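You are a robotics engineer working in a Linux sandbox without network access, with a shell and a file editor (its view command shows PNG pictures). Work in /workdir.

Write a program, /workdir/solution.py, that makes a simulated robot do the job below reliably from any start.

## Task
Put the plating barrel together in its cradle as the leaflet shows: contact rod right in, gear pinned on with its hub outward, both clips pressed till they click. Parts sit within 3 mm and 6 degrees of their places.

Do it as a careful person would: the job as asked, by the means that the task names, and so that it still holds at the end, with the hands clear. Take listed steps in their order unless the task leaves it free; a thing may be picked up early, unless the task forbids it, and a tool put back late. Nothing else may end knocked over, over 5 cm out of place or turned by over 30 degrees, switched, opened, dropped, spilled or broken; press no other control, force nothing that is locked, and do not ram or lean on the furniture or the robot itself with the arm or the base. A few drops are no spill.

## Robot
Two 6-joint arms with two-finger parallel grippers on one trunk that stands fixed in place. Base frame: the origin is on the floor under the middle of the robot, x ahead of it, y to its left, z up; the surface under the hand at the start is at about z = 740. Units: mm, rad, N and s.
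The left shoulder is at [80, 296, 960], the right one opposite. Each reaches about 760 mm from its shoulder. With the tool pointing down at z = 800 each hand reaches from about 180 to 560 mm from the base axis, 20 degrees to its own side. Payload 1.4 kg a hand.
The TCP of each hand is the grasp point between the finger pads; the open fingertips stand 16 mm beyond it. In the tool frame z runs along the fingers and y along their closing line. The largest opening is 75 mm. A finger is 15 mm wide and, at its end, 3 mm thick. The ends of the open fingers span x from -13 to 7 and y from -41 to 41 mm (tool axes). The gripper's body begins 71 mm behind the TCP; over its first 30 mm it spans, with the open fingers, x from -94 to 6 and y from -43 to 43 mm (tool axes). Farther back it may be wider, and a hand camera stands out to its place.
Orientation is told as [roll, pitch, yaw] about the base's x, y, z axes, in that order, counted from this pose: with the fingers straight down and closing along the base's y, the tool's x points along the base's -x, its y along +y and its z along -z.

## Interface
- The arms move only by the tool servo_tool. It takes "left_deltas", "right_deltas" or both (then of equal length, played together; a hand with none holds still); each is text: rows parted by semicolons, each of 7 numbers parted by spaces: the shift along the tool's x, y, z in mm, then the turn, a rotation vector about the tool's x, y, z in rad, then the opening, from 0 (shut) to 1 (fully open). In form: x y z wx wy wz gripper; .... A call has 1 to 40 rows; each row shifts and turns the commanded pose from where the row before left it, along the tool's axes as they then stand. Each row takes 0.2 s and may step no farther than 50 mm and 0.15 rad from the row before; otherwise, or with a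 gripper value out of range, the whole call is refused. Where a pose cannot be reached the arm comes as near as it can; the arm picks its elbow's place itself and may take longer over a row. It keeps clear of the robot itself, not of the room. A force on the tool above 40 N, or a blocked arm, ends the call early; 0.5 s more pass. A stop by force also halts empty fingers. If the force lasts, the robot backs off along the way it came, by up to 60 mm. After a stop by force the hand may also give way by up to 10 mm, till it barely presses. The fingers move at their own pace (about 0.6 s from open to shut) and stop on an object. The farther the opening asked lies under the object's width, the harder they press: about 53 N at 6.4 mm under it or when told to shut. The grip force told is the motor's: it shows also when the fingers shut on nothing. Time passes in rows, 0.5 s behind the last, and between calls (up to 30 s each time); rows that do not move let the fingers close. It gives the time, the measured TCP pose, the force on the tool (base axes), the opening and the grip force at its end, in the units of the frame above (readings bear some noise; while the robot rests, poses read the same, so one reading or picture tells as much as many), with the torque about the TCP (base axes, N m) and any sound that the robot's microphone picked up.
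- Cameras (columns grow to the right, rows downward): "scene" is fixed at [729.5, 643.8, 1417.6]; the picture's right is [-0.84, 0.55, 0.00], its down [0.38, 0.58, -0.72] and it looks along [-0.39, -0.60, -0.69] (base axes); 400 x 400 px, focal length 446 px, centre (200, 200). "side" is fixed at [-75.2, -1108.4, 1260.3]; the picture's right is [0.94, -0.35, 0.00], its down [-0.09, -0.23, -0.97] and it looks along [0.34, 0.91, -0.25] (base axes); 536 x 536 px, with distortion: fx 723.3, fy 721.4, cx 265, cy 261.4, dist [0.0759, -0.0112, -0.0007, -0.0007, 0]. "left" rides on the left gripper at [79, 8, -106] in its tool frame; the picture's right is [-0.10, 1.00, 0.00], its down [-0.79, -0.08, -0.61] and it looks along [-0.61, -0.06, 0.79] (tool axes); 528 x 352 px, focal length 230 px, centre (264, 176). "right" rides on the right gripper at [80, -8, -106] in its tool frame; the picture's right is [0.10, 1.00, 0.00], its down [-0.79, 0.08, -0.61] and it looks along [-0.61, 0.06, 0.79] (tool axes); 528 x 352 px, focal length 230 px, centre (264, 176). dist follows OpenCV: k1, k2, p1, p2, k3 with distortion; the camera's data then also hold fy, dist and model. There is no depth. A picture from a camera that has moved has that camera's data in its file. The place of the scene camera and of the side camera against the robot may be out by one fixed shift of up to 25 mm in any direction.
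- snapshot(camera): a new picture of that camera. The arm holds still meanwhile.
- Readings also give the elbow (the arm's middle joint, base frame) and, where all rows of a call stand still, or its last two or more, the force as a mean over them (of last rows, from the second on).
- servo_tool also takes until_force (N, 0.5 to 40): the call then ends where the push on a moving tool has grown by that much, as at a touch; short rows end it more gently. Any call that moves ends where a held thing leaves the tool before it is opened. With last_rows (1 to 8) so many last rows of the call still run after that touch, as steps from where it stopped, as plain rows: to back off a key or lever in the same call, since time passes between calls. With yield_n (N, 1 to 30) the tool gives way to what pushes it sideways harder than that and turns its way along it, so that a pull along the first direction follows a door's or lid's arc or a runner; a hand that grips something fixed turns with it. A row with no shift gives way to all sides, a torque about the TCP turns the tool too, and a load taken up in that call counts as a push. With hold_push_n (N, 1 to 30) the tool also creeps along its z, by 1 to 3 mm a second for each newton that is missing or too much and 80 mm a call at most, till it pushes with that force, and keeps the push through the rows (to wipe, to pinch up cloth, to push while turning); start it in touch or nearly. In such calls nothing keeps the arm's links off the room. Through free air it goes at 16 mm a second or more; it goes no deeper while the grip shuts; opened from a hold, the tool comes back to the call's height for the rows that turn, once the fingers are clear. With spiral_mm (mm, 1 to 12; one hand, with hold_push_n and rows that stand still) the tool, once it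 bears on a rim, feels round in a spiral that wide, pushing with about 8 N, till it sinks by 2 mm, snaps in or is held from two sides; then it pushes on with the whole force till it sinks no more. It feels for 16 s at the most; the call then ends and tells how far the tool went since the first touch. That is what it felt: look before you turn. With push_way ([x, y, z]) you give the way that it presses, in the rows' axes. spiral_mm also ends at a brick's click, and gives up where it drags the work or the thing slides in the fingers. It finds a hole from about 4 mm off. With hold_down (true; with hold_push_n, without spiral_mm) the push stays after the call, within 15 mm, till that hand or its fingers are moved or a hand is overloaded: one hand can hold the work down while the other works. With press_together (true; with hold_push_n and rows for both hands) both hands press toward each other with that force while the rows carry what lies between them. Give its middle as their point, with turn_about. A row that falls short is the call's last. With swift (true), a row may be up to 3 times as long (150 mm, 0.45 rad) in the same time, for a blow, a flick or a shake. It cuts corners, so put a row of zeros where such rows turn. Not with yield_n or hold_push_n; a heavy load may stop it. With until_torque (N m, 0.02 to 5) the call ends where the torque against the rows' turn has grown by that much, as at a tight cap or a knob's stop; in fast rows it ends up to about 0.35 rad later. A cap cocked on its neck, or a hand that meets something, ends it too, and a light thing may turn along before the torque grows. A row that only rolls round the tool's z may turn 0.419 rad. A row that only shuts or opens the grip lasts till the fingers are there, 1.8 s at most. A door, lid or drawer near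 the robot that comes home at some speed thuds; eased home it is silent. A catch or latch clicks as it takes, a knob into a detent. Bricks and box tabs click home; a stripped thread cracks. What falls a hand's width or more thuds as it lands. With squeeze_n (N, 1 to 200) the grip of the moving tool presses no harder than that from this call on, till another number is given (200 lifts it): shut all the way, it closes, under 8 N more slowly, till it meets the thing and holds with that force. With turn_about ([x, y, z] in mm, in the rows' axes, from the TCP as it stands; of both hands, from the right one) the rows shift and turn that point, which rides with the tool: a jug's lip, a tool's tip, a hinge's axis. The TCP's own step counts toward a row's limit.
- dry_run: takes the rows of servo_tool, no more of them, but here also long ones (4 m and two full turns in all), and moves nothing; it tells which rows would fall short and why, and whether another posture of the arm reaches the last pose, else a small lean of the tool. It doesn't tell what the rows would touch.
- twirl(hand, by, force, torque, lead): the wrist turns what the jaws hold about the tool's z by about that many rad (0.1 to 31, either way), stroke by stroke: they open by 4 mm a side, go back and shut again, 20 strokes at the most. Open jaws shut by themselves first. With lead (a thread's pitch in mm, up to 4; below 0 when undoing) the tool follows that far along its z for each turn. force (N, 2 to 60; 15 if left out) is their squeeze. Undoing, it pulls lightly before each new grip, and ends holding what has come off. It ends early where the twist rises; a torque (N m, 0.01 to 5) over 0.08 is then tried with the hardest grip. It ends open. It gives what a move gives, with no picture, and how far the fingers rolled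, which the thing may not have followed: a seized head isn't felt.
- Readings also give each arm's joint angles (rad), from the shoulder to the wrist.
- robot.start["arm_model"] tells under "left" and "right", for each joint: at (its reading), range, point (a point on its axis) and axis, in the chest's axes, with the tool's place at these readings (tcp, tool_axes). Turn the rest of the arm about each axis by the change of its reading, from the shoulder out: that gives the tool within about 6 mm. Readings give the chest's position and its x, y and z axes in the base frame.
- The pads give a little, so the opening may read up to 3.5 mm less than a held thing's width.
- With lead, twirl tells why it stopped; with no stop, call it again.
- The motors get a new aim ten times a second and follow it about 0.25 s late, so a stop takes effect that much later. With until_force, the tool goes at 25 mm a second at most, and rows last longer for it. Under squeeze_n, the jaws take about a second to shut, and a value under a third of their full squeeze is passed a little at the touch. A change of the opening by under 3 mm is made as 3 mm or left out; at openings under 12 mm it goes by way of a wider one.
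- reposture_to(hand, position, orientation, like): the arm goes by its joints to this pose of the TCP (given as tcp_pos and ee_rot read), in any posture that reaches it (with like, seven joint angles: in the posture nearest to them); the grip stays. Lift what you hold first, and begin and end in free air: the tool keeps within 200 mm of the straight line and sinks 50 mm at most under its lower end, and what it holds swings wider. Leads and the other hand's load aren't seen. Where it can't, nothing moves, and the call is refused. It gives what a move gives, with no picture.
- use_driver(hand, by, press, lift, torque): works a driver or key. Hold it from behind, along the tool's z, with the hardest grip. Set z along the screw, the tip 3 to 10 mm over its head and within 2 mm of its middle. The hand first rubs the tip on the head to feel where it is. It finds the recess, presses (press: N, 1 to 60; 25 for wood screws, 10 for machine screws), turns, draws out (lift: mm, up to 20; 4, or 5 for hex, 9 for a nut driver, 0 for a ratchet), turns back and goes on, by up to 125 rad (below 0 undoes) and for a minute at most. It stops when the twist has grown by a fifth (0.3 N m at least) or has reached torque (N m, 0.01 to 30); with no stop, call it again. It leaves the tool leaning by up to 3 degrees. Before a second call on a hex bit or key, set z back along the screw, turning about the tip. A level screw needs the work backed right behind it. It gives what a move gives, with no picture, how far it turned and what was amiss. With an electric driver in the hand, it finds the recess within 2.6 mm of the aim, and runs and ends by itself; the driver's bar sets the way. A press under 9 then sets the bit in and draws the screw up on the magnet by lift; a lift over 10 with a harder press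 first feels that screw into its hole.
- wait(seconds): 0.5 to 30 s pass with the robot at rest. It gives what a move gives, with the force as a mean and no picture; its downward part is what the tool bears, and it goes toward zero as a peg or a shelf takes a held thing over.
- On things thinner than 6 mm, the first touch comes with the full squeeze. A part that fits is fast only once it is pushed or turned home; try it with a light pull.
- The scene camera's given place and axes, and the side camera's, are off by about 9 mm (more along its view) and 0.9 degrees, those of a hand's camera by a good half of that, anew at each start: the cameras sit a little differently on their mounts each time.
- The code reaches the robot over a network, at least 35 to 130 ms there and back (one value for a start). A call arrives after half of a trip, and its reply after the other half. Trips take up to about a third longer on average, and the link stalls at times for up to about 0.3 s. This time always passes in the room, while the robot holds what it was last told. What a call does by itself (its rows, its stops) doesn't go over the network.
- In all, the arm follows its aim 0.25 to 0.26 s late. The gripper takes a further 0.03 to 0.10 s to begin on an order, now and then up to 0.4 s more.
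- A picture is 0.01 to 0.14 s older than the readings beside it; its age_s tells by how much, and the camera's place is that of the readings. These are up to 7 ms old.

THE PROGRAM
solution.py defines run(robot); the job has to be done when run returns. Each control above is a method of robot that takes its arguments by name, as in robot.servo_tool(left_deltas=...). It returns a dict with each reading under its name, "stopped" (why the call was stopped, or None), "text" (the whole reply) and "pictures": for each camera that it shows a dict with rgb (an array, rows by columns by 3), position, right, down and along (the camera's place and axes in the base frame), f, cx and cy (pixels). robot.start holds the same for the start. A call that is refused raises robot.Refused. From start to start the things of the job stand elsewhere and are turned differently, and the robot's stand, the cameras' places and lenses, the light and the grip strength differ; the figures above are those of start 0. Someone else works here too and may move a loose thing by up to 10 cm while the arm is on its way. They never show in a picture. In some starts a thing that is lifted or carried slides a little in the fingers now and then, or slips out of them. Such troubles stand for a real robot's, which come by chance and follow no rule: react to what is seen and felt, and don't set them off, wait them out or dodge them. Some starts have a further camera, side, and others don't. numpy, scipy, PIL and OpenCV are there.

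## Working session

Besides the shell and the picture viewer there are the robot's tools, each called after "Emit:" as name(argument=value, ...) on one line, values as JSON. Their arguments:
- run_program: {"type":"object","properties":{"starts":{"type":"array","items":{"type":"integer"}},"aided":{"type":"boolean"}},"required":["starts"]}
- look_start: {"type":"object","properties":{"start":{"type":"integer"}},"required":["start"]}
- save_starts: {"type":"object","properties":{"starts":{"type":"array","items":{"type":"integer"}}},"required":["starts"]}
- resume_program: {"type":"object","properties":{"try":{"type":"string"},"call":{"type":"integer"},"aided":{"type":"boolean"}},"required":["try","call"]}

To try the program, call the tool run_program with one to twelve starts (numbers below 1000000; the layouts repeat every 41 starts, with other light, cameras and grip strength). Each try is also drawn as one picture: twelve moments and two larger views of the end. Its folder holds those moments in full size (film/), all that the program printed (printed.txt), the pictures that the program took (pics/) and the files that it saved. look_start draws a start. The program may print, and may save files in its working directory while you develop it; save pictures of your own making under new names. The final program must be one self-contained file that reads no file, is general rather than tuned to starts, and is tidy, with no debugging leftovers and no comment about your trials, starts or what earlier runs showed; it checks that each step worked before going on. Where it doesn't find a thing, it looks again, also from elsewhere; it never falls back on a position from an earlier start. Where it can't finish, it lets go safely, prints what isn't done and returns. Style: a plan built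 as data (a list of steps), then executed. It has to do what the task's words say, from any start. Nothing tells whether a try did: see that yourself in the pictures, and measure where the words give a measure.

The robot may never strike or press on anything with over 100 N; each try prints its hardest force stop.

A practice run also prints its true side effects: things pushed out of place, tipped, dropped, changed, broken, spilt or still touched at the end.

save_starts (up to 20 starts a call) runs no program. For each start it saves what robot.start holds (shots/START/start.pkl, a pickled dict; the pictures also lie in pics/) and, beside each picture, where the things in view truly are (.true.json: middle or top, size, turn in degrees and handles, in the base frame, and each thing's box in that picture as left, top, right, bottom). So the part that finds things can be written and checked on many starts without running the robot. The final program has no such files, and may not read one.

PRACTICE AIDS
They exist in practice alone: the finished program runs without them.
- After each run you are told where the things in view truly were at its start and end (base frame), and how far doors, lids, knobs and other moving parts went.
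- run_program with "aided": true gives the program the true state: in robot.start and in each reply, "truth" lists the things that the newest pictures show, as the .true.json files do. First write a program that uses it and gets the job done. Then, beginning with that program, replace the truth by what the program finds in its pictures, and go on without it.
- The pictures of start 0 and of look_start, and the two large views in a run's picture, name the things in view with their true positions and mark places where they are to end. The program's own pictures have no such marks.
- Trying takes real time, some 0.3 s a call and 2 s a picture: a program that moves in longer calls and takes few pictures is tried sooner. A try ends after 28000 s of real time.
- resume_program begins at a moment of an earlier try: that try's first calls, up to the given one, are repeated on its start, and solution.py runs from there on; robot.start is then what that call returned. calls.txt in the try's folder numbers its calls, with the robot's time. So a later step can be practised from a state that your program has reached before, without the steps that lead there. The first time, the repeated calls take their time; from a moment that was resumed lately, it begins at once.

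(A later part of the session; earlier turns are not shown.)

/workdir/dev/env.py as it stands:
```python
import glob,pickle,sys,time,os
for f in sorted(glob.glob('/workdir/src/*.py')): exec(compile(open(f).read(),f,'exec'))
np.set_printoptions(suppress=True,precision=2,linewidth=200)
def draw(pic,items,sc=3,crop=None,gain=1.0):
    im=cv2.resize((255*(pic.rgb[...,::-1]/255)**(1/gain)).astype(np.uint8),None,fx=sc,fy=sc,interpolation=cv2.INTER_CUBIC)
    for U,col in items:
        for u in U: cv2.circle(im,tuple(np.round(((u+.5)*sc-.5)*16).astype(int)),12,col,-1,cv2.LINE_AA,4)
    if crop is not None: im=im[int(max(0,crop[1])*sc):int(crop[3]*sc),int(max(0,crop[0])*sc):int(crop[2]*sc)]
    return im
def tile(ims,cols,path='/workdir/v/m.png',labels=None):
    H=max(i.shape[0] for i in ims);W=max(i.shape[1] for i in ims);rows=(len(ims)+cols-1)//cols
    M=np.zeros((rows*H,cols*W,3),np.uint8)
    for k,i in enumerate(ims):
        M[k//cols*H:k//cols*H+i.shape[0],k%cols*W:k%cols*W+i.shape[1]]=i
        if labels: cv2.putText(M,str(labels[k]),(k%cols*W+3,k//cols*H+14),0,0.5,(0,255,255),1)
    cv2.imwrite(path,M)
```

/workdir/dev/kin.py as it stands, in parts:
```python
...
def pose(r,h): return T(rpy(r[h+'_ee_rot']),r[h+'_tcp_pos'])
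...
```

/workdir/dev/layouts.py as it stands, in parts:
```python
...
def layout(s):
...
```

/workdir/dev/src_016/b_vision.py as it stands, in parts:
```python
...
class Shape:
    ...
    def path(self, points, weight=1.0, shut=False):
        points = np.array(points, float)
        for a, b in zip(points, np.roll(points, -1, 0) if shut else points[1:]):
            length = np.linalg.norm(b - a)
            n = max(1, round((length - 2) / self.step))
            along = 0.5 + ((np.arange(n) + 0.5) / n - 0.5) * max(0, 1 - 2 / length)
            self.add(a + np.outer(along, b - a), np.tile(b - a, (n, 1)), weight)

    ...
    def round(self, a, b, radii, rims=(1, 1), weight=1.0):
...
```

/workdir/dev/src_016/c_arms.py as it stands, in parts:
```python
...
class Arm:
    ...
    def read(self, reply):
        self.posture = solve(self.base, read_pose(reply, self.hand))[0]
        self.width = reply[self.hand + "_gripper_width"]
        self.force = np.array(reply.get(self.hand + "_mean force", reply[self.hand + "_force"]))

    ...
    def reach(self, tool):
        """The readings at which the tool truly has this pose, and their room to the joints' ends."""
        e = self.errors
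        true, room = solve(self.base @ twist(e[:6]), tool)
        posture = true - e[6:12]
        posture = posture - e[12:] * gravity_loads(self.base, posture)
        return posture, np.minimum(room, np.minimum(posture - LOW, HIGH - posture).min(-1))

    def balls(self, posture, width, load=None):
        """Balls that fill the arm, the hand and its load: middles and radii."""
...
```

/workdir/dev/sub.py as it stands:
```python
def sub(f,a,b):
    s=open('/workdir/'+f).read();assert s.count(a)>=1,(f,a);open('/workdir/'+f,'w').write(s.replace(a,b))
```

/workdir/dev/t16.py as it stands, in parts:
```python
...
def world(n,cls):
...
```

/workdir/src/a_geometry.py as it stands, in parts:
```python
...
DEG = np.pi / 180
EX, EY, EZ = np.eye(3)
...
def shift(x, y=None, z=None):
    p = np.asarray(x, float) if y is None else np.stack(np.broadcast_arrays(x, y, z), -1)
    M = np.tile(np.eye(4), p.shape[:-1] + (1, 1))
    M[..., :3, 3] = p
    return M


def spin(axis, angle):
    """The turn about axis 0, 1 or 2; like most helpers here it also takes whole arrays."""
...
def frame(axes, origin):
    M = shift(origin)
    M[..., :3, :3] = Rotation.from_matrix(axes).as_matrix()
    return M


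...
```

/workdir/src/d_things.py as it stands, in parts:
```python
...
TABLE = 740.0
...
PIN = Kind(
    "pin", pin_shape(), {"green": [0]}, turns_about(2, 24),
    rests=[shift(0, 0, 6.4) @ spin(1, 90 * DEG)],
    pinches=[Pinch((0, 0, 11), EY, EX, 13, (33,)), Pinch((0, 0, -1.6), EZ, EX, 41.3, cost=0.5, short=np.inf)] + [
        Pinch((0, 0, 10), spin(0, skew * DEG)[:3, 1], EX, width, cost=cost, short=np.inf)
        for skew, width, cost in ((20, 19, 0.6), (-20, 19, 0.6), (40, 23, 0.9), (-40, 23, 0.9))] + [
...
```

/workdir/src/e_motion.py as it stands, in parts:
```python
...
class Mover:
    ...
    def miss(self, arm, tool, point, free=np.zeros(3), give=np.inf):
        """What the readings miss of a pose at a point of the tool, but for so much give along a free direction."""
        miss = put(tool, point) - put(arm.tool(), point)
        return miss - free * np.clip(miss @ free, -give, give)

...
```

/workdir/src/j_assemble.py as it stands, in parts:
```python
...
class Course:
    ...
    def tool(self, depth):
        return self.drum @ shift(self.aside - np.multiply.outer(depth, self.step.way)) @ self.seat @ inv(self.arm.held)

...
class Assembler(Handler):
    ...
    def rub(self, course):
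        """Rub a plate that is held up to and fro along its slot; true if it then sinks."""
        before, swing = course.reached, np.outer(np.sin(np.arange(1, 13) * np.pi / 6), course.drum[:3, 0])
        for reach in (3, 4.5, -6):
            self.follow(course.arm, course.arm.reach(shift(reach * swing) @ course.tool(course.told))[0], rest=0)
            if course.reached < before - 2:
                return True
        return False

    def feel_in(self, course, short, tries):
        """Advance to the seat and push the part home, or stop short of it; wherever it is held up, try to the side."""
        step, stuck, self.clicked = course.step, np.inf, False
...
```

```bash
cd /workdir && cat dev/x4.py dev/mk.sh dev/t16.py; cat dev/rec.py | head -80
```

```text
# development only: traces
_run=run;_T0=_tm.process_time();_KN={BAFFLE:'baffle plate',ROD:'contact rod',GEAR:'drive gear',PIN:'lock pin',DOOR:'barrel door',CLIP:'door clip'}
_F=[];_Fi=Fit.__init__
def _fi(s,shape,pictures,covers,*a):
    _Fi(s,shape,pictures,covers,*a);s.shape,s.covers,s.picture=shape,covers,pictures;_F.append(s);_F[:]=[f for f in _F[-60:] if f.picture is pictures]
    if shape is not DRUM and len(getattr(pictures,'fits',range(99)))<20: pictures.fits.append(s)
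Fit.__init__=_fi
def _log(s,*a):
    with open('trace.txt','a') as f: print('%3d %4.0fs'%(len(s.robot.log),s.robot.t),*a,file=f)
def _over(s,sight,tag,pick):
    L=[f for f in _F if f.picture is sight.picture and pick(f)]
    if L:
        f=L[-1];s.robot.note(tag=tag,pic=sight.n,px=sight.picture.outline(f.shape,f.pose,f.covers)[1].astype(np.float32),q=f.quality,view=f.pose);return f
def _v(x,n=1): return '['+' '.join('%.*f'%(n,a) for a in x)+']'
def _d(A,B): x=untwist(inv(A)@B);return _v(x[:3])+_v(x[3:]/DEG)
_As=Assembler
class Assembler(_As):
    def snap(s,arm):
        g=super().snap(arm);g.n=len(s.robot.log)-1;s.last=g;g.fits=g.picture.fits=[];getattr(s,'watched',[]).append(g);del getattr(s,'watched',[])[:-2]
        s.robot.note(tag='snap',pic=g.n,hand=arm.hand,posture=g.posture,width=g.width,errors=arm.errors,mount=arm.mount,cast=arm.cast,drum=s.drum,held=arm.held if arm.thing else None,
            things=[(KINDS.index(t.kind),t.pose,t.trust,t.state) for t in s.things],fixtures={k:v[1] for k,v in s.fixtures.items()});return g
    def err(s,t):
        T=s.robot.truth
        if t.pose is None or _KN[t.kind] not in T or 'barrel drum' not in T: return ''
        if not hasattr(s,'off'): s.off=s.drum[:3,3]-(np.array(T['barrel drum'][0]['centre'])+[0,13,-6])
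        return min((t.middle-s.off-np.r_[x['centre'],750][:3] for x in T[_KN[t.kind]]),key=np.linalg.norm).round(1)
    def find_leaflet(s): super().find_leaflet();s.qs=_v([g.drum.quality if g.drum else 0 for g in s.sights[2:]],2)
    def survey(s):
        super().survey();_log(s,'survey cpu %.0f'%(_tm.process_time()-_T0),'drum',_v(s.drum[:3,3]),'leaflet',s.fixtures['leaflet'][0] is LEAFLET,_v((inv(s.drum)@s.fixtures['leaflet'][1])[:2,3],0),'q',s.qs,'cast',[_v(a.cast,2) for a in s.arms.values()])
        for t in s.things: _log(s,'  ',t.kind.name,'%.2f'%t.trust,'' if t.pose is None else _v(put(inv(s.drum),t.middle),0),s.err(t))
    def locate(s,kind):
        t=super().locate(kind);_log(s,'locate',kind.name,'%.2f'%t.trust,_v(put(inv(s.drum),t.middle),0),s.err(t));_over(s,t.sight,'locate',lambda f:np.allclose(t.sight.camera@f.pose,t.pose));return t
    def choose(s,t,step):
        c,d=super().choose(t,step);k=t.kind;T=t.pose@k.grips[c.grip]
        _log(s,'choose',c.arm.hand,'direct' if d else 'detour','merit %.1f width %.0f lean %.0f spot'%(c.merit,k.widths[c.grip],np.degrees(np.arcsin(-T[2,0]))),'cpu %.0f'%(_tm.process_time()-_T0));s.cur=t;s.was=t.pose;return c,d
    def lower(s,arm,tool,hs):
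        point=s.PADS
        if not arm.thing:
            f=_over(s,s.last,'pregrasp',lambda f:np.allclose(s.last.camera@f.pose,s.cur.pose));_log(s,' pregrasp q %.2f'%(f.quality if f else 0),_d(s.was,s.cur.pose),s.err(s.cur))
        h=super().lower(arm,tool,hs);_log(s,' lower %.1f'%h,'miss',_v(s.miss(arm,tool,point)),'F',_v(arm.force,0));return h
    def grip(s,arm,o,**k): super().grip(arm,o,**k);_log(s,' grip %.0f -> %.1f'%(o,arm.width))
    def see_held(s,g):
        a=g.arm;H=a.held;r=super().see_held(g);f=_over(s,g,'held',lambda f:np.allclose(a.mount@f.pose,a.held));k=a.thing.kind;m=f.quality if f else 0
        _log(s,' held %.2f'%m,'tip',_v(put(a.held,k.tip)-put(H,k.tip)),'turn',_v(untwist(a.held@inv(H))[3:]/DEG),'w %.1f'%a.width,'' if r else 'DOUBT');return r
    def by_ribs(s,g,step,drum,held):
        D=super().by_ribs(g,step,drum,held);s.ribs='ribs %.1f'%(inv(drum)@D)[1,3];return D
    def see_drum(s,g,step):
        s.ribs='';D,K=super().see_drum(g,step);L=[f for f in _F if f.picture is g.picture and f.shape is DRUM];f=max(L,key=lambda f:f.quality*min(1,f.amount/100)**.5);_over(s,g,'drum',lambda x:x is f)
        p=put(step.seat,step.kind.tip)-step.entry*step.way
        _log(s,' drum %.2f/%.0f'%(f.quality,f.amount),s.ribs,'mouth',_v(put(D,p)-put(s.drum,p)),_v(untwist(inv(s.drum)@D)[3:]/DEG));s.D=D;return D,K
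    def true(s,c):
        T={};k=c.step.kind
        for t in s.robot.log[s.last.n][2].get('truth') or []: T.setdefault(t['name'],[]).append(t)
        if _KN[k] not in T or 'barrel drum' not in T or not c.arm.thing: return ''
        est=put(inv(c.drum)@c.arm.tool()@c.arm.held,k.middle);o=np.array(T['barrel drum'][0]['centre'])+[0,13,-6]
        return 'ERR '+_v(min((est-(np.r_[t['centre'],0][:3]-o) for t in T[_KN[k]]),key=np.linalg.norm))
    def measure(s,c):
        r=super().measure(c);_log(s,' measured',bool(r),s.true(c));return r
    def move(s,c,depth,tries=0,*a):
        n=len(s.robot.log);super().move(c,depth,tries,*a);m=s.miss(c.arm,c.tool(depth),c.point)
        t='%.0f:%.1f%s%s'%(depth,c.reached,_v(np.delete(-m,np.abs(c.way).argmax())),'F%.0f'%c.push)+('*' if s.robot.log[-1][2].get('heard') else '')
        if hasattr(s,'rows'): s.rows.append(t)
        else: _log(s,'  move',t,'x%d'%(len(s.robot.log)-n),'aside',_v(np.zeros(3)+c.aside),'trim',_v(c.arm.trim[:3]))
    def _rows(s,name,f,*a):
        old=s.__dict__.get('rows');s.rows=[];r=None
        try: r=f(*a);return r
        finally:
            rows=s.rows;del s.rows
            if old is not None: s.rows=old
            _log(s,' '+name,r,' '.join(rows if len(rows)<14 else rows[:8]+['..']+rows[-4:]))
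    def advance(s,*a): return s._rows('advance',super().advance,*a)
    def rub(s,c):
        n=len(s.robot.log);b=c.reached;r=super().rub(c);_log(s,' rub',r,'x%d'%(len(s.robot.log)-n),'%.1f -> %.1f'%(b,c.reached),'F%.0f'%c.push,_v(-s.miss(c.arm,c.tool(c.told),c.point)[:2]));return r
    def push_home(s,*a): return s._rows('push',super().push_home,*a)
    def in_line(s,c):
        r=super().in_line(c);_log(s,' in line',r,_v(put(inv(s.D)@c.arm.tool()@c.arm.held,c.step.kind.heel[0])));return r
    def put_away(s,a): _log(s,'put away');super().put_away(a)
    def inspect(s,step,t):
        d=super().inspect(step,t);g=s.last;back=inv(g.camera)@s.D;L=[f for f in _F if f.picture is g.picture and f.shape is step.kind.shape]
        if L:
            f=max(L,key=lambda f:f.quality*min(1,.4+g.paint(step.kind,f.pose,f.covers)[0]));_over(s,g,'inspect',lambda x:x is f);P=inv(back)@f.pose
            tr=[(np.round(np.array(x['centre'])+getattr(s,'off',0)-s.drum[:3,3],1).tolist(),x['yaw'],x.get('tilt')) for x in s.robot.truth.get(_KN[step.kind],[]) if len(x['centre'])==3]
            _log(s,'inspect',d is not None,'q %.2f'%f.quality,_v(P[:3,3]-step.seat[:3,3]),_v(untwist(P@inv(step.seat))[3:]/DEG),tr)
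        return d
    def watch(s,c):
        a=c.arm;H=a.held;s.watched=[];P=inv(c.drum)@a.tool()@H;super().watch(c);k=c.step.kind;q=[];Q=inv(c.drum)@a.tool()@a.held
        for g in s.watched:
            L=[f for f in g.fits if f.shape is k.shape];f=max(L,key=lambda f:f.quality*min(1,f.amount/100)**.5);q.append('%.2f/%.0f'%(f.quality,f.amount)+_v(unit(g.camera[:3,3]-put(a.tool()@H,k.tip))))
            s.robot.note(tag='watch',pic=g.n,px=g.picture.outline(f.shape,f.pose,f.covers)[1].astype(np.float32),q=f.quality,view=f.pose)
        _log(s,' watch',*q,'tip',_v(put(Q,k.tip)-put(P,k.tip)),'turn',_v(untwist(Q@inv(P))[3:]/DEG),s.true(c))
    def press(s,*a): _log(s,'press');super().press(*a)
    def recover(s):
        if 'where it was' in repr(__import__('sys').exc_info()[1]): _log(s,[('%.2f/%.0f'%(f.quality,f.amount),_d(s.was,s.last.camera@f.pose)) for f in s.last.fits[:5]])
        _log(s,'TROUBLE',repr(__import__('sys').exc_info()[1]));super().recover()
    def carry_out(s,step):
        k=PLAN.index(step)
        if k>=STOP: raise Trouble('stop')
        if step in s.done: return
        _log(s,'STEP',k,step.name)
        with open('state%d.pkl'%k,'wb') as f: _P(f).dump(({a:b for a,b in s.__dict__.items() if a not in('robot','last','watched','rows')},s.robot.truth))
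        super().carry_out(step)
_ID=[*KINDS,*PLAN,DRUM,JIG,LEAFLET,BAFFLE.holder,ROD.holder]
class _P(_pk.Pickler):
    def persistent_id(s,o):
        if isinstance(o,Sight): return 'none'
        if type(o) is Arm: return ('arm',o.hand,{k:v for k,v in o.__dict__.items()})
        if type(o) is Thing: return ('thing',id(o),dict(o.__dict__))
        for i,x in enumerate(_ID):
            if o is x: return i
        if type(o) is Shape: return ('shape',dict(o.__dict__))
class _U(_pk.Unpickler):
    seen={}
    def persistent_load(s,p):
        if p=='none': return None
        if isinstance(p,int): return _ID[p]
        if p[0]=='shape': o=Shape(1);o.__dict__.update(p[1]);return o
        if p[:2] not in s.seen:
            o=s.seen[p[:2]]=Arm(p[1],s.start) if p[0]=='arm' else Thing(None);o.__dict__.update(p[2])
        return s.seen[p[:2]]
def _resume(s):
    u=_U(open(RESUME,'rb'));u.start=s.robot._first;d,s.robot.truth=u.load();s.__dict__.update(d);s.sights=[]
    for a in s.arms.values(): a.read(s.robot.start)
STOP=99;RESUME=None
def run(robot):
    R=Rec(robot)
    if RESUME:
        R._first=_pk.load(open(RESUME.rsplit('/',1)[0]+'/log.pkl','rb'))['start'];R.start={**R._first,**{k:v for k,v in robot.start.items() if k!='pictures'}};Assembler.survey=_resume
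    try: _run(R)
    finally: R.save();print('t %.0f cpu %.0f MB %d'%(R.t,_tm.process_time()-_T0,__import__('resource').getrusage(0).ru_maxrss//1024))
#!/bin/bash
# usage: mk.sh extra.py  -> dev build of solution.py
cd /workdir; cat src/*.py dev/rec.py "$@" > solution.py; python -m py_compile solution.py
exec(open('/workdir/dev/env.py').read())
sys.path.insert(0,'/workdir/dev');from layouts import layout
NAMES={'baffle plate':BAFFLE,'contact rod':ROD,'drive gear':GEAR,'lock pin':PIN,'barrel door':DOOR,'door clip':CLIP}
def truepose(name,t):
    k=NAMES[name];y=t['yaw']*DEG+{BAFFLE:np.pi/2,ROD:-np.pi/2,GEAR:0,PIN:-np.pi/2,DOOR:np.pi/2,CLIP:np.pi/2}[k];r=k.rests[0]
    return shift(t['centre'][0],t['centre'][1],740)@spin(2,y)@shift(-put(r,k.middle)*[1,1,0])@r
class Rb: pass
def world(n,cls):
    r=Rb();r.start=pickle.load(open(f'/workdir/shots/{n}/start.pkl','rb'));P=cls(r);D,th=layout(n);P.drum=shift(*D,808);P.fixtures.update(drum=(DRUM,P.drum),jig=(JIG,P.drum));del P.fixtures['unknown']
    P.fixtures['leaflet']=(LEAFLET,shift(D[0]+max([140]+[t['centre'][0]-D[0]+25 for k in('lock pin','door clip','barrel door') for t in th.get(k,[]) if t['centre'][1]-D[1]>-200]),D[1]+20,740))
    th.setdefault('baffle plate',[dict(centre=D+[-120,130],yaw=-90)]);th.setdefault('contact rod',[dict(centre=D+[100,173.5],yaw=90)])
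    for name,k in NAMES.items():
        for thing,t in zip([x for x in P.things if x.kind is k],th.get(name,[])):
            thing.pose=truepose(name,t);thing.trust=.5
            if k.holder: P.fixtures[k.name+' holder']=(k.holder,thing.pose)
    return P
if __name__=='__main__':
  for n in eval(sys.argv[1]):
    P=world(n,Planner);o=f'{n:2d} {P.drum[0,3]:.0f},{P.drum[1,3]:4.0f}';t0=time.time()
    for step,thing in zip(PLAN,P.things):
        for _ in range(3):
            try: c,direct=P.choose(thing,step)
            except Trouble: o+=' |FAIL';break
            T=thing.pose@step.kind.grips[c.grip];lean=np.degrees(np.arcsin(-T[2,0]))
            o+=f' |{step.kind.name[0]}{step.kind.widths[c.grip]:.0f} {c.arm.hand[0].upper()}{lean:3.0f} {c.merit:3.1f}'+('' if direct else '>')
            if direct: break
            thing.pose=c.goal;thing.detours+=1
        thing.pose=P.drum@step.seat;thing.state='placed'
    print(o,'%.0fs'%(time.time()-t0),flush=True)
# development only: records every call
import pickle as _pk,time as _tm
np.set_printoptions(suppress=True,precision=2,linewidth=200)
class Rec:
    def __init__(s,robot):
        s._r=robot;s.start=robot.start;s.Refused=robot.Refused;s.log=[];s.notes=[];s.t=0;s.truth={};s._t(robot.start)
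    def _t(s,r):
        names={t['name'] for t in r.get('truth') or []}
        for n in names:
            L=[t for t in r['truth'] if t['name']==n]
            if len(L)>=len(s.truth.get(n,[])): s.truth[n]=L
    def __getattr__(s,name):
        def call(**kw):
            r=getattr(s._r,name)(**kw);s.t=r.get('t',s.t);s._t(r)
            k=dict(r)
            if name!='snapshot': k.pop('pictures',None)
            s.log.append((name,kw,k));return r
        return call
    def note(s,**kw): s.notes.append(dict(n=len(s.log),**kw))
    def save(s): _pk.dump(dict(start=s.start,log=s.log,notes=s.notes),open('log.pkl','wb'))
```

```bash
cd /workdir && export OMP_NUM_THREADS=1 && cat > /tmp/e.py <<'E'
import sys;sys.path.insert(0,'/workdir/dev')
from sub import sub
sub('/workdir/src/j_assemble.py','''            if course.reached < before - 2:
                return True
        return False
''','''            if course.reached < before - 2:
                return True
            if np.linalg.norm(self.miss(course.arm, course.tool(course.told), course.point, course.way)) > 5:
                break
        return False
''')
E
python /tmp/e.py; bash dev/mk.sh dev/x4.py; time python dev/t16.py "range(41)" 2>&1 | tail -45
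```

```text
 2 445,   0 |b4 R 24 2.2 |c18 L 30 2.1 |g26 R 42 1.7 |p13 R 30 2.1> |p13 R 30 1.7 |d12 R 18 1.8 |c16 R 18 1.7 |c16 R 24 1.3 14s
 3 445, 100 |b4 L 12 2.2 |c18 L 24 1.7 |g26 R-36 1.4 |p13 R 36 1.7 |d12 L 12 2.1 |c16 R 24 1.1 |c16 L 12 1.7 8s
 4 445, -50 |b4 R 24 2.2 |c18 L 30 2.1 |g26 R 42 1.8 |p41 R 36 0.7> |p13 R 36 1.8 |d12 R 12 2.0 |c16 R 12 2.1 |c16 R 18 1.7 12s
 5 395,  50 |b4 L 12 2.3 |c18 L 30 2.0 |g26 R-36 1.5 |p23 R 36 0.3> |p13 R 36 1.8 |d12 R 24 1.6 |c16 R 18 1.9 |c16 R 24 1.4 15s
 6 395, 100 |b4 L 12 2.3 |c18 L 24 1.6 |g26 R-30 1.3 |p19 L 12 1.4> |p13 L 48 1.2 |d12 L 12 2.1 |c16 L 12 2.1 |c16 L  6 1.8 15s
 7 445,   0 |b4 R 24 2.2 |c18 L 30 2.1 |g26 R 42 1.5 |p13 R 24 0.3 |d12 L 18 1.8 |c16 R 12 1.9 |c16 R 24 1.3 8s
 8 445,  50 |b4 L 24 2.2 |c18 L 30 2.0 |g26 R 42 1.5 |p13 R 42 1.5> |p13 R 30 1.6 |d12 L 12 2.0 |c16 L 18 1.5 |c16 R 36 0.7 14s
 9 545,   0 |b4 L 42 1.7 |c6 L 21 1.0 |g26 R 42 1.8 |p23 R 42 -0.2> |p13 R 36 1.8 |d32 R 36 0.6 |c16 R 24 0.6> |c14 R 30 0.6 |c14 R 48 0.0 15s
10 545, 100 |b4 L 36 2.0 |c6 L 21 1.0 |g26 R-36 1.4 |p42 R 48 -1.6> |p13 R 36 1.3 |d32 L 24 1.2 |c14 L 30 0.5 |c14 R 12 1.5> |c14 L 24 1.2 14s
11 445,   0 |b4 R 24 2.2 |c18 L 30 2.1 |g26 R 42 1.8 |p19 R 12 1.4> |p13 R 36 1.8 |d12 L 12 1.7 |c16 R 12 1.9 |c16 R 24 1.3 14s
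12 395,   0 |b4 R 24 2.2 |c18 L 30 2.1 |g26 R 42 1.7 |p19 R -6 0.4> |p13 R 36 1.8 |d32 L 12 1.7 |c14 R 12 1.7 |c16 R 18 1.9 17s
13 545, 100 |b4 L 36 2.0 |c6 L 21 1.0 |g26 R-36 1.4 |p13 R 30 1.5> |p13 R 36 1.3 |d32 L 24 1.2 |c14 R 24 0.8> |c14 L 30 0.7 |c14 R 12 1.5> |c14 L 24 1.2 20s
14 495, -50 |b4 R 24 2.1 |c6 L 21 1.0 |g26 R 42 1.6 |p19 R 30 0.3> |p13 R 36 1.8 |d12 L 42 0.7 |c16 R 18 1.7 |c14 R 24 1.0 12s
15 495,  50 |b4 L 24 2.1 |c6 L 21 1.0 |g26 R 42 1.6 |p13 R 36 1.6 |d12 L 24 1.5 |c14 R 24 0.8 |c16 R 54 0.3 8s
16 395,   0 |b4 R 24 2.2 |c18 L 30 2.1 |g26 R 42 1.8 |p13 R 36 1.7 |d12 L 12 2.1 |c14 R 12 1.7 |c16 R 18 1.9 12s
17 495,   0 |b4 R 36 2.1 |c6 L 21 1.0 |g26 R 42 1.8 |p19 R 36 0.5> |p13 R 36 1.8 |d12 L 30 1.1 |c16 R 24 1.3 |c16 R 42 0.5 12s
18 395,   0 |b4 R 24 2.2 |c18 L 30 2.1 |g26 R 48 1.5 |p13 R 36 1.7 |d12 L 18 1.8 |c16 R 18 1.9 |c16 R 18 1.9 9s
19 495,   0 |b4 R 36 2.1 |c6 L 21 1.0 |g26 R 42 1.8 |p13 R 30 1.7> |p13 R 30 1.5 |d50 R 42 -0.4> |d12 R 30 1.1 |c16 R 24 1.3 |c16 R 42 0.5 14s
20 595,  50 |b4 L 42 1.6 |c6 L 21 0.5 |g26 R 42 1.7 |FAIL |d32 L 42 0.4 |c14 R 54 -0.1 |c14 R 12 0.5> |c14 L 36 0.4 11s
21 395, 100 |b4 L 12 2.3 |c18 L 24 1.6 |g26 R-36 1.3 |p13 R-18 0.6 |d12 L 12 1.7 |c16 R 18 1.8 |c16 L 12 1.8 9s
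22 445, 150 |b4 L 12 2.3 |c18 L 24 1.9 |g26 R-36 1.5 |p41 R 36 -0.2> |p13 R 36 1.7 |d12 L 12 2.1 |c16 L 18 1.9 |c14 L 24 1.2 13s
23 395,  50 |b4 L 12 2.3 |c18 L 30 2.0 |g26 R-30 1.4 |p41 L 12 1.6> |p13 R 36 1.7 |d12 L 18 1.8 |c14 R 12 1.6 |c16 R 24 1.4 15s
24 495,   0 |b4 R 36 2.1 |c6 L 21 1.0 |g26 R 42 1.8 |p19 R 24 0.8> |p13 R 36 1.8 |d12 L 30 1.1 |c16 R 24 1.4 |c16 R 42 0.5 11s
25 545,   0 |b4 L 42 1.7 |c6 L 21 1.0 |g26 R 42 1.8 |p19 R 48 -2.2> |p13 R 36 1.8 |d32 R 36 0.6 |c14 R 30 0.6 |c14 R 48 -0.0 13s
26 495,  50 |b4 L 24 2.0 |c6 L 21 1.0 |g26 R 42 1.7 |p13 R 30 1.8> |p13 R 36 1.8 |d12 L 24 1.5 |c14 R 24 0.8 |c16 R 12 2.0> |c16 L 18 1.7 19s
27 395, 150 |b4 L 12 2.3 |c18 L 24 1.8 |g26 R-24 0.8 |p13 L 36 1.5 |d32 L 12 1.7 |c14 L 12 1.7 |c16 L 12 2.1 10s
28 495, 100 |b4 L 24 2.2 |c6 L 23 1.0 |g26 R-36 1.4 |FAIL |d12 L 12 1.7 |c14 L 36 0.5 |c16 L 42 0.5 9s
29 495,   0 |b4 R 36 2.1 |c6 L 21 1.0 |g26 R 42 1.8 |p13 R 36 1.7 |d12 L 30 1.1 |c16 R 24 1.4 |c16 R 42 0.5 8s
30 395, 150 |b4 L 12 2.3 |c18 L 24 1.8 |g26 R-36 1.5 |p13 R 36 1.7 |d12 L 12 2.1 |c14 L 12 1.7 |c16 L 30 1.1 9s
31 445, -50 |b4 R 24 2.2 |c18 L 30 2.1 |g26 R 42 1.8 |p19 R 12 1.4> |p13 R 36 1.8 |d12 R 12 2.0 |c16 R 12 1.2 |c16 R 18 1.7 13s
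32 495,  50 |b4 L 24 2.0 |c6 L 21 1.0 |g26 R 42 1.6 |p13 R 36 1.7 |d12 L 24 1.5 |c14 R 24 0.8 |c16 L 36 0.7 7s
33 495,   0 |b4 R 36 2.1 |c6 L 21 1.0 |g26 R 42 1.8 |p13 R 36 1.3> |p13 R 30 1.6 |d12 L 30 1.1 |c16 R 24 1.3 |c16 R 42 0.5 13s
34 495,   0 |b4 R 36 2.1 |c6 L 21 1.0 |g26 R 42 1.8 |p13 R 30 1.9> |p13 R 36 1.6 |d12 L 30 1.1 |c16 R 24 1.4 |c16 R 42 0.5 12s
35 445,   0 |b4 R 24 2.2 |c18 L 30 2.1 |g26 R 42 1.7 |p19 R 18 0.1> |p13 R 36 1.8 |d12 L 18 1.8 |c16 R 12 1.9 |c16 R 24 1.3 13s
36 545, 100 |b4 L 36 2.0 |c6 L 21 1.0 |g26 R-30 1.4 |p41 R 24 1.1> |p13 R 36 1.3 |d12 R 12 1.0> |d32 L 30 0.8 |c14 R 30 0.8> |c14 L 30 0.7 |c14 L 24 1.2 17s
37 545,   0 |b4 L 42 1.7 |c6 L 21 1.0 |g26 R 42 1.8 |p13 R 30 1.9> |p13 R 30 1.7 |d32 R 36 0.6 |c14 R 30 0.6 |c14 R 48 -0.0 14s
38 445,   0 |b4 R 24 2.2 |c18 L 30 2.1 |g26 R 42 1.7 |p13 R 36 2.0> |p13 R 30 1.7 |d12 L 18 1.8 |c14 R 12 1.6 |c16 R 24 1.3 14s
39 445,  50 |b4 L 24 2.2 |c18 L 30 2.0 |g26 R 42 1.7 |p13 R-18 0.6 |d12 L 12 2.0 |c14 R 18 1.4 |c16 R 36 0.8 9s
Traceback (most recent call last):
  File "/workdir/dev/t16.py", line 19, in <module>
    P=world(n,Planner);o=f'{n:2d} {P.drum[0,3]:.0f},{P.drum[1,3]:4.0f}';t0=time.time()
  File "/workdir/dev/t16.py", line 9, in world
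    r=Rb();r.start=pickle.load(open(f'/workdir/shots/{n}/start.pkl','rb'));P=cls(r);D,th=layout(n);P.drum=shift(*D,808);P.fixtures.update(drum=(DRUM,P.drum),jig=(JIG,P.drum));del P.fixtures['unknown']
                               ~~~~^^^^^^^^^^^^^^^^^^^^^^^^^^^^^^^^^^^^^^
FileNotFoundError: [Errno 2] No such file or directory: '/workdir/shots/40/start.pkl'Traceback (most recent call last):
  File "/tmp/e.py", line 3, in <module>
    sub('/workdir/src/j_assemble.py','''            if course.reached < before - 2:
    ~~~^^^^^^^^^^^^^^^^^^^^^^^^^^^^^^^^^^^^^^^^^^^^^^^^^^^^^^^^^^^^^^^^^^^^^^^^^^^^
                    return True
                    ^^^^^^^^^^^
    ...<5 lines>...
            return False
            ^^^^^^^^^^^^
    ''')
    ^^^^
  File "/workdir/dev/sub.py", line 2, in sub
    s=open('/workdir/'+f).read();assert s.count(a)>=1,(f,a);open('/workdir/'+f,'w').write(s.replace(a,b))
      ~~~~^^^^^^^^^^^^^^^
FileNotFoundError: [Errno 2] No such file or directory: '/workdir//workdir/src/j_assemble.py'

real	8m26.737s
user	8m23.353s
sys	0m2.607s
```

```bash
cd /workdir && export OMP_NUM_THREADS=1 && sed -i "s#/workdir/src#src#" /tmp/e.py && python /tmp/e.py; bash dev/mk.sh dev/x4.py; cat dev/layouts.py; python - <<'E'
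exec(open('/workdir/dev/env.py').read())
sys.path.insert(0,'/workdir/dev');from layouts import layout
for n in range(40):
    D,th=layout(n)
    p=th.get('lock pin',[None])[0]
    print(n,D,None if p is None else (np.round(np.array(p['centre'][:2])-D,0),round(p['yaw'])), [np.round(np.array(t['centre'][:2])-D,0) for k in ('drive gear','barrel door','door clip') for t in th.get(k,[])])
E
```

```text
import json,glob,numpy as np
def layout(s):
    th={}
    for f in glob.glob(f'/workdir/shots/{s}/pics/*.true.json'):
        for t in json.load(open(f))['things']:
            th.setdefault(t['name'],{})[tuple(t['centre'])]=t
    th={k:list(v.values()) for k,v in th.items()};D=None
    for n,o in(('barrel drum',(0,13)),('baffle plate',(120,-130)),('contact rod',(-100,-173))):
        if n in th: D=np.array(th[n][0]['centre'][:2])+o;break
    return D,th
if __name__=='__main__':
  for s in range(40):
    D,th=layout(s)
    if D is None: print(s,list(th));continue
    o=f'{s:2d} D {D[0]:.0f},{D[1]:4.0f} '
    for n in('barrel door','drive gear','lock pin','door clip'):
        for t in th.get(n,[]):
            c=np.array(t['centre'][:2])-D;o+=f"|{n.split()[1][0]} {c[0]:4.0f},{c[1]:4.0f},{t['yaw']:4.0f}"
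    ex=[n for n in th if n not in('barrel door','drive gear','lock pin','door clip','barrel drum','baffle plate','contact rod')]
    for n in ex:
        t=th[n][0];c=np.array(t['centre'][:2])-D;o+=f"|{n[:4]} {c[0]:4.0f},{c[1]:4.0f},{t['yaw']:4.0f}"
    print(o)
0 [495. 100.] (array([  64., -138.]), 153) [array([-104., -118.]), array([  1., 199.]), array([-101., -182.]), array([ -32., -227.])]
1 [495. 100.] (array([  82., -133.]), -29) [array([-128., -192.]), array([-140.,  -44.]), array([ -25., -170.]), array([  52., -311.])]
2 [445.   0.] (array([ -64., -192.]), 85) [array([-150., -168.]), array([-151.,  -33.]), array([   2., -178.]), array([   5., -304.])]
3 [445. 100.] (array([  22., -285.]), -62) [array([-133., -106.]), array([-33., 218.]), array([  11., -231.]), array([ -61., -200.])]
4 [445. -50.] (array([ 192., -264.]), -154) [array([ -74., -199.]), array([-131.,    4.]), array([  19., -222.]), array([-100., -295.])]
5 [395.  50.] (array([ 192., -241.]), -155) [array([-103., -252.]), array([109., -55.]), array([ -19., -188.]), array([  48., -191.])]
6 [395. 100.] (array([105., -23.]), 26) [array([-156., -196.]), array([-137.,  -17.]), array([ -35., -170.]), array([ -98., -192.])]
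7 [445.   0.] (array([  81., -155.]), -10) [array([-105., -214.]), array([-123.,  -34.]), array([   0., -187.]), array([ -91., -301.])]
8 [445.  50.] (array([  75., -111.]), -168) [array([-112.,  -82.]), array([ -4., 197.]), array([-154., -173.]), array([ -19., -286.])]
9 [545.   0.] (array([ 126., -115.]), -11) [array([ -18., -185.]), array([-130.,  -75.]), array([  71., -182.]), array([ -41., -295.])]
10 [545. 100.] (array([ 94., -99.]), -96) [array([-129., -145.]), array([-118.,   14.]), array([ -24., -163.]), array([   9., -316.])]
11 [445.   0.] (array([  86., -123.]), 87) [array([-127., -134.]), array([-127.,   41.]), array([ -60., -227.]), array([  60., -244.])]
12 [395.   0.] (array([ 94., -85.]), -129) [array([-118., -283.]), array([-90., 235.]), array([-110.,  -90.]), array([ -38., -179.])]
13 [545. 100.] (array([  36., -338.]), 98) [array([-102., -215.]), array([-124.,   -3.]), array([  25., -203.]), array([ -27., -305.])]
14 [495. -50.] (array([103., -79.]), 179) [array([ -50., -132.]), array([ 11., 201.]), array([-107., -212.]), array([ -38., -269.])]
15 [495.  50.] (array([ 154., -278.]), -109) [array([-110., -131.]), array([ -4., 189.]), array([  10., -235.]), array([   9., -286.])]
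16 [395.   0.] (array([ 126., -260.]), -29) [array([-138., -137.]), array([-132.,    1.]), array([ 92., -95.]), array([ -55., -175.])]
17 [495.   0.] (array([ 165., -269.]), 47) [array([ -48., -148.]), array([-139.,   13.]), array([  34., -174.]), array([ -47., -305.])]
18 [395.   0.] (array([  89., -320.]), -109) [array([ -88., -234.]), array([-137.,   11.]), array([ -52., -160.]), array([   3., -279.])]
19 [495.   0.] (array([  49., -177.]), -167) [array([-131.,  -42.]), array([116., -57.]), array([ -79., -168.]), array([-136., -226.])]
20 [595.  50.] (array([  42., -115.]), -69) [array([-128., -128.]), array([-100.,   14.]), array([ -26., -163.]), array([-107., -264.])]
21 [395. 100.] (array([ -60., -334.]), 76) [array([ -88., -189.]), array([-122.,   10.]), array([   3., -240.]), array([   0., -176.])]
22 [445. 150.] (array([102., -86.]), -126) [array([ -98., -249.]), array([-115.,    3.]), array([ -37., -167.]), array([  36., -190.])]
23 [395.  50.] (array([ -69., -176.]), -80) [array([-143., -143.]), array([-137.,   26.]), array([ 108., -104.]), array([  12., -206.])]
24 [495.   0.] (array([  86., -148.]), -177) [array([-129., -280.]), array([-119.,   12.]), array([ -41., -177.]), array([ -38., -310.])]
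25 [545.   0.] (array([ 89., -87.]), 177) [array([-114., -176.]), array([-130.,    3.]), array([ -10., -217.]), array([ -26., -288.])]
26 [495.  50.] (array([  91., -112.]), 135) [array([-104., -136.]), array([-74., 209.]), array([  31., -217.]), array([ -73., -298.])]
27 [395. 150.] (array([98., -3.]), 176) [array([-144., -131.]), array([-127.,   41.]), array([  51., -156.]), array([-121., -190.])]
28 [495. 100.] (array([ 255., -242.]), -143) [array([-128., -186.]), array([-118.,  -47.]), array([   1., -204.]), array([ -38., -295.])]
29 [495.   0.] (array([  48., -345.]), -40) [array([-142., -200.]), array([-137.,   23.]), array([  12., -203.]), array([ -11., -292.])]
30 [395. 150.] (array([  17., -207.]), -12) [array([-126., -283.]), array([-138.,   12.]), array([ -49., -187.]), array([  36., -289.])]
31 [445. -50.] (array([ 128., -127.]), -104) [array([ -73., -162.]), array([-149.,   14.]), array([  76., -217.]), array([ -35., -261.])]
32 [495.  50.] (array([  85., -290.]), -41) [array([-131., -203.]), array([-124.,    5.]), array([   9., -198.]), array([-127., -293.])]
33 [495.   0.] (array([109., -74.]), 144) [array([-121., -122.]), array([-70., 250.]), array([ -72., -215.]), array([ -92., -306.])]
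34 [495.   0.] (array([  12., -314.]), 111) [array([-135., -187.]), array([-132.,  -22.]), array([   9., -238.]), array([ -49., -209.])]
35 [445.   0.] (array([ 98., -46.]), 122) [array([-138., -205.]), array([-152.,   27.]), array([ -40., -195.]), array([  41., -255.])]
36 [545. 100.] (array([  46., -272.]), 2) [array([-106.,  -98.]), array([  -7., -356.]), array([   1., -166.]), array([-137., -198.])]
37 [545.   0.] (array([ -12., -188.]), 86) [array([-104., -243.]), array([-115.,  -32.]), array([-129., -158.]), array([   7., -269.])]
38 [445.   0.] (array([ 103., -124.]), -174) [array([-155., -246.]), array([-94., 201.]), array([  28., -172.]), array([ -43., -240.])]
39 [445.  50.] (array([  33., -281.]), -163) [array([-124., -105.]), array([ -4., 198.]), array([  97., -144.]), array([ 117., -265.])]
```

```bash
cd /workdir && export OMP_NUM_THREADS=1 && cat src/d_shapes.py | sed -n 1,142p | grep -n "def pin_shape" -A14; grep -n "def gripper_shape" -A28 src/*.py | head -50; cat > dev/t44.py <<'E'
import sys;sys.argv=sys.argv[:1]
src=open('/workdir/dev/t16.py').read().split("if __name__")[0];exec(src)
P=world(28,Planner);t=[x for x in P.things if x.kind is PIN][0];arm=P.arms['right']
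print(t.pose[:3,3],t.middle)
for skew in (-30,-24,-20,-10,0,10,20,24,30):
  o=''
  for lean in range(42,60,2):
    best=None
    for sign in (1,-1):
     for x,z in ((6,15.5),(3,13.5),(6,17),(0,16),(-4,15)):
      cl=sign*spin(0,skew*DEG)[:3,1];up=frame(np.c_[np.cross(cl,EX),cl,EX],(0,0,10))
      T=t.pose@up@spin(1,-lean*DEG)@shift(-x,0,-z)
      p,r=arm.reach(shift(0,0,np.array([0,15,42.]))@T)
      m,rad=arm.balls(p[0],30);h=m[:,2]-rad-TABLE
      c=(round(float(r.min()),2),round(float(h[rad>6.5].min()),1),round(float(h[rad<6.5].min()),1),x,z,p[0].round(2).tolist())
      if c[2]>0 and (best is None or c[0]>best[0]): best=c
    o+=f'\n   {lean} {best}'
  if skew in(-20,20,0): print(skew,o)
E
python dev/t44.py
```

```text
95:def pin_shape():
96-    """Origin where the shank leaves the head; the head points along z."""
97-    shape = Shape(1.5)
98-    shape.round((0, 0, 0), (0, 0, 19), (6.4, 6.4))
99-    shape.round((0, 0, 0), (0, 0, -19.3), (1.6, 1.6), (0, 0), 0.9)
100-    shape.round((0, 0, -19.3), (0, 0, -22.3), (1.6, 0.6), (0, 0.5), 0.9)
101-    return shape
102-
103-
104-RIBS = (-54.5, -35.5, 35.5, 54.5)
105-
106-
107-def door_shape():
108-    """Origin in the middle of the plate's underside."""
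109-    shape = Shape(4.0)
src/d_shapes.py:3:def gripper_shape(side, width):
src/d_shapes.py-4-    """The fingers' edges as the hand's own camera sees them, and the solids that block its sight."""
src/d_shapes.py-5-    shape = Shape(2.5)
src/d_shapes.py-6-
src/d_shapes.py-7-    def on(finger, points):
src/d_shapes.py-8-        points = np.array(points, float) * [1, finger, 1] + [0, finger * width / 2, 0]
src/d_shapes.py-9-        return put(twist([1.4, 0, -1.8, 0.0073, -0.0037, 0]), points) * [1, side, 1]
src/d_shapes.py-10-
src/d_shapes.py-11-    for finger in (-1, 1):
src/d_shapes.py-12-        shape.path(on(finger, [(5.1, 2.4, 15.8), (6, 6.7, -12), (6.2, 20.1, -44.5)]))
src/d_shapes.py-13-        shape.path(on(finger, [(0, 0.4, 18), (-7.9, 0.6, 18.4), (-19.3, 0.4, 4.9), (-50.2, 2.4, -29.7)]))
src/d_shapes.py-14-        waist = list(corners((6, -34.5), (0.3, 6.7), (-12,)))
src/d_shapes.py-15-        shape.solid(on(finger, waist + list(corners((6, -8), (0, 2.4), (18,)))))
src/d_shapes.py-16-        shape.solid(on(finger, waist + [(6, 25, -53), (-60, 2, -40)] + list(corners((6, -80), (3, 24), (-61,)))))
src/d_shapes.py-17-    shape.solid(on(1, corners((6.4, -45), (-36, 25), (-61.5, -74))))
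src/d_shapes.py-18-    shape.solid(corners((0.7, -87), (-45, 45), (-70, -100)))
src/d_shapes.py-19-    shape.solid(corners((-8, -80), (-36, 36), (-100, -260)))
src/d_shapes.py-20-    for finger, line in ((-1, [(3.7, 26.2, -53.3), (6.1, 24, -60.2)]), (-1, [(3, 24.3, -60.8), (-40, 24.3, -60.7)]),
src/d_shapes.py-21-                         (1, [(4.5, 23.3, -52), (4.1, 23.5, -67)]), (1, [(-3.3, 24.6, -68.1), (-38.7, 24.6, -68.2)]),
src/d_shapes.py-22-                         (1, [(6.3, -30, -63.1), (6.5, -11, -63.3)]), (1, [(2.4, -36.1, -63.7), (1.8, -35.7, -70.4)])):
src/d_shapes.py-23-        shape.path(on(finger, line))
src/d_shapes.py-24-    shape.path(on(1, [(-1.7, -20.3 - width / 2, -69.1), (-1.5, 0.7 - width / 2, -69.4)]))
src/d_shapes.py-25-    return shape
src/d_shapes.py-26-
src/d_shapes.py-27-
src/d_shapes.py-28-def nominal_mount(side):
src/d_shapes.py-29-    right, along = np.array([-0.0973 * side, 0.9953, 0]), np.array([-0.609, -0.0595 * side, 0.791])
src/d_shapes.py-30-    return frame(np.c_[right, np.cross(along, right), along], (79.5, 7.7 * side, -106.4))
src/d_shapes.py-31-
[ 749.01 -140.68  746.4 ] [ 750.  -142.   746.4]
-20 
   42 (-0.13, 28.1, 2.4, 6, 15.5, [0.34, 1.54, -1.33, -0.71, -0.56, -0.76])
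   44 (-0.13, 23.5, 3.0, 6, 15.5, [0.34, 1.54, -1.33, -0.74, -0.58, -0.76])
   46 (-0.13, 18.9, 3.6, 6, 15.5, [0.35, 1.55, -1.33, -0.78, -0.61, -0.75])
   48 (-0.13, 14.1, 4.2, 6, 15.5, [0.36, 1.56, -1.33, -0.81, -0.64, -0.73])
   50 (-0.13, 9.3, 4.7, 6, 15.5, [0.36, 1.57, -1.33, -0.85, -0.67, -0.72])
   52 (-0.13, 4.4, 5.1, 6, 15.5, [0.37, 1.58, -1.33, -0.89, -0.69, -0.71])
   54 (-0.13, -0.5, 5.6, 6, 15.5, [0.38, 1.59, -1.33, -0.93, -0.72, -0.69])
   56 (-0.13, -5.6, 5.9, 6, 15.5, [0.38, 1.6, -1.33, -0.97, -0.75, -0.67])
   58 (-0.13, -10.7, 6.2, 6, 15.5, [0.39, 1.61, -1.33, -1.01, -0.77, -0.65])
0 
   42 (-0.13, 26.6, 0.8, 6, 17, [0.36, 1.53, -1.33, -0.45, -0.7, -1.19])
   44 (-0.13, 21.1, 0.6, 6, 15.5, [0.36, 1.53, -1.33, -0.47, -0.73, -1.19])
   46 (-0.13, 16.6, 1.3, 6, 15.5, [0.37, 1.54, -1.33, -0.48, -0.77, -1.19])
   48 (-0.13, 12.0, 2.0, 6, 15.5, [0.38, 1.55, -1.33, -0.5, -0.8, -1.18])
   50 (-0.13, 7.4, 2.7, 6, 15.5, [0.39, 1.55, -1.33, -0.52, -0.83, -1.18])
   52 (-0.13, 2.7, 3.4, 6, 15.5, [0.4, 1.56, -1.33, -0.53, -0.87, -1.18])
   54 (-0.13, -1.9, 4.2, 6, 15.5, [0.4, 1.56, -1.33, -0.55, -0.9, -1.17])
   56 (-0.13, -6.6, 5.0, 6, 15.5, [0.41, 1.57, -1.33, -0.57, -0.94, -1.17])
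   58 (-0.13, -11.2, 5.7, 6, 15.5, [0.42, 1.58, -1.33, -0.6, -0.97, -1.16])
20 
   42 None
   44 None
   46 None
   48 (-0.13, 10.1, 0.1, 6, 15.5, [0.1, 1.55, -1.33, 0.0, 0.82, 1.86])
   50 (-0.13, 5.8, 1.2, 6, 15.5, [0.09, 1.55, -1.33, 0.02, 0.85, 1.89])
   52 (-0.13, 1.6, 2.3, 6, 15.5, [0.08, 1.56, -1.33, 0.04, 0.88, 1.91])
   54 (-0.13, -3.0, 3.1, 6, 15.5, [0.41, 1.56, -1.33, -0.08, -0.93, -1.76])
   56 (-0.13, -7.3, 4.2, 6, 15.5, [0.41, 1.57, -1.33, -0.06, -0.97, -1.78])
   58 (-0.13, -11.4, 5.5, 6, 15.5, [0.42, 1.57, -1.33, -0.05, -1.0, -1.8])
```

```bash
cd /workdir && export OMP_NUM_THREADS=1 && sed -i 's/for skew in (-30,-24,-20,-10,0,10,20,24,30)/for skew in (-90,-68,-55,-40)/; s/if skew in(-20,20,0): //; s/cl,EX\],(0,0,10))/cl,EX],(0,0,-1 if skew<-60 else 10))/; s/p\[0\],30)/p[0],53 if skew<-60 else 34)/; s/if c\[2\]>0 and/if c[2]>-0.5 and/' dev/t44.py && python dev/t44.py
```

```text
[ 749.01 -140.68  746.4 ] [ 750.  -142.   746.4]
-90 
   42 (-0.13, 29.6, 3.8, 6, 15.5, [0.17, 1.55, -1.33, -0.89, 0.31, 0.36])
   44 (-0.13, 24.8, 4.3, 6, 15.5, [0.17, 1.56, -1.33, -0.93, 0.33, 0.36])
   46 (-0.13, 20.0, 4.7, 6, 15.5, [0.16, 1.57, -1.33, -0.98, 0.34, 0.35])
   48 (-0.13, 15.0, 5.0, 6, 15.5, [0.16, 1.57, -1.33, -1.02, 0.36, 0.34])
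   50 (-0.13, 9.8, 5.2, 6, 15.5, [0.15, 1.58, -1.33, -1.06, 0.37, 0.33])
   52 (-0.13, 4.5, 5.2, 6, 15.5, [0.15, 1.6, -1.33, -1.11, 0.38, 0.32])
   54 (-0.13, -0.9, 5.2, 6, 15.5, [0.15, 1.61, -1.33, -1.16, 0.4, 0.31])
   56 (-0.13, -6.5, 5.0, 6, 15.5, [0.14, 1.62, -1.33, -1.2, 0.41, 0.3])
   58 (0.03, -16.9, 0.0, 0, 16, [0.14, 1.51, -1.05, -1.4, 0.43, 0.29])
-68 
   42 (-0.13, 30.0, 4.3, 6, 15.5, [0.22, 1.55, -1.33, -0.95, 0.03, 0.03])
   44 (-0.13, 25.2, 4.6, 6, 15.5, [0.22, 1.56, -1.33, -1.0, 0.03, 0.03])
   46 (-0.13, 20.2, 4.9, 6, 15.5, [0.22, 1.57, -1.33, -1.04, 0.03, 0.03])
   48 (-0.13, 15.0, 5.0, 6, 15.5, [0.22, 1.58, -1.33, -1.09, 0.03, 0.03])
   50 (-0.13, 9.7, 5.0, 6, 15.5, [0.22, 1.59, -1.33, -1.13, 0.03, 0.03])
   52 (-0.0, -0.3, 0.4, 0, 16, [0.22, 1.51, -1.12, -1.3, 0.03, 0.03])
   54 (0.1, -5.8, 0.3, 0, 16, [0.22, 1.44, -0.95, -1.43, 0.04, 0.03])
   56 (0.16, -11.4, 0.2, 0, 16, [0.22, 1.4, -0.84, -1.53, 0.04, 0.02])
   58 (0.21, -16.9, 0.0, 0, 16, [0.22, 1.37, -0.76, -1.63, 0.04, 0.02])
-55 
   42 (-0.13, 30.0, 4.3, 6, 15.5, [0.27, 1.55, -1.33, -0.94, -0.16, -0.17])
   44 (-0.13, 25.1, 4.6, 6, 15.5, [0.27, 1.56, -1.33, -0.98, -0.16, -0.17])
   46 (-0.13, 20.1, 4.9, 6, 15.5, [0.27, 1.57, -1.33, -1.03, -0.17, -0.17])
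   48 (-0.13, 15.0, 5.0, 6, 15.5, [0.27, 1.58, -1.33, -1.07, -0.18, -0.16])
   50 (-0.13, 9.6, 5.0, 6, 15.5, [0.28, 1.59, -1.33, -1.12, -0.18, -0.16])
   52 (0.02, -0.3, 0.4, 0, 16, [0.28, 1.49, -1.08, -1.3, -0.19, -0.15])
   54 (0.11, -5.8, 0.3, 0, 16, [0.28, 1.43, -0.93, -1.42, -0.2, -0.15])
   56 (0.17, -11.4, 0.2, 0, 16, [0.28, 1.39, -0.83, -1.52, -0.21, -0.14])
   58 (0.22, -16.9, 0.0, 0, 16, [0.29, 1.37, -0.75, -1.62, -0.21, -0.14])
-40 
   42 (-0.13, 29.6, 3.8, 6, 15.5, [0.3, 1.55, -1.33, -0.88, -0.34, -0.41])
   44 (-0.13, 24.8, 4.3, 6, 15.5, [0.31, 1.56, -1.33, -0.92, -0.36, -0.4])
   46 (-0.13, 19.9, 4.7, 6, 15.5, [0.31, 1.56, -1.33, -0.96, -0.38, -0.39])
   48 (-0.13, 14.9, 5.0, 6, 15.5, [0.31, 1.57, -1.33, -1.0, -0.39, -0.38])
   50 (-0.13, 9.8, 5.1, 6, 15.5, [0.32, 1.58, -1.33, -1.05, -0.41, -0.37])
   52 (-0.13, 4.5, 5.2, 6, 15.5, [0.32, 1.59, -1.33, -1.09, -0.43, -0.36])
   54 (-0.13, -1.0, 5.1, 6, 15.5, [0.33, 1.61, -1.33, -1.14, -0.44, -0.35])
   56 (-0.09, -11.4, 0.2, 0, 16, [0.34, 1.59, -1.26, -1.23, -0.46, -0.34])
   58 (0.04, -16.9, 0.0, 0, 16, [0.34, 1.5, -1.04, -1.39, -0.47, -0.33])
```

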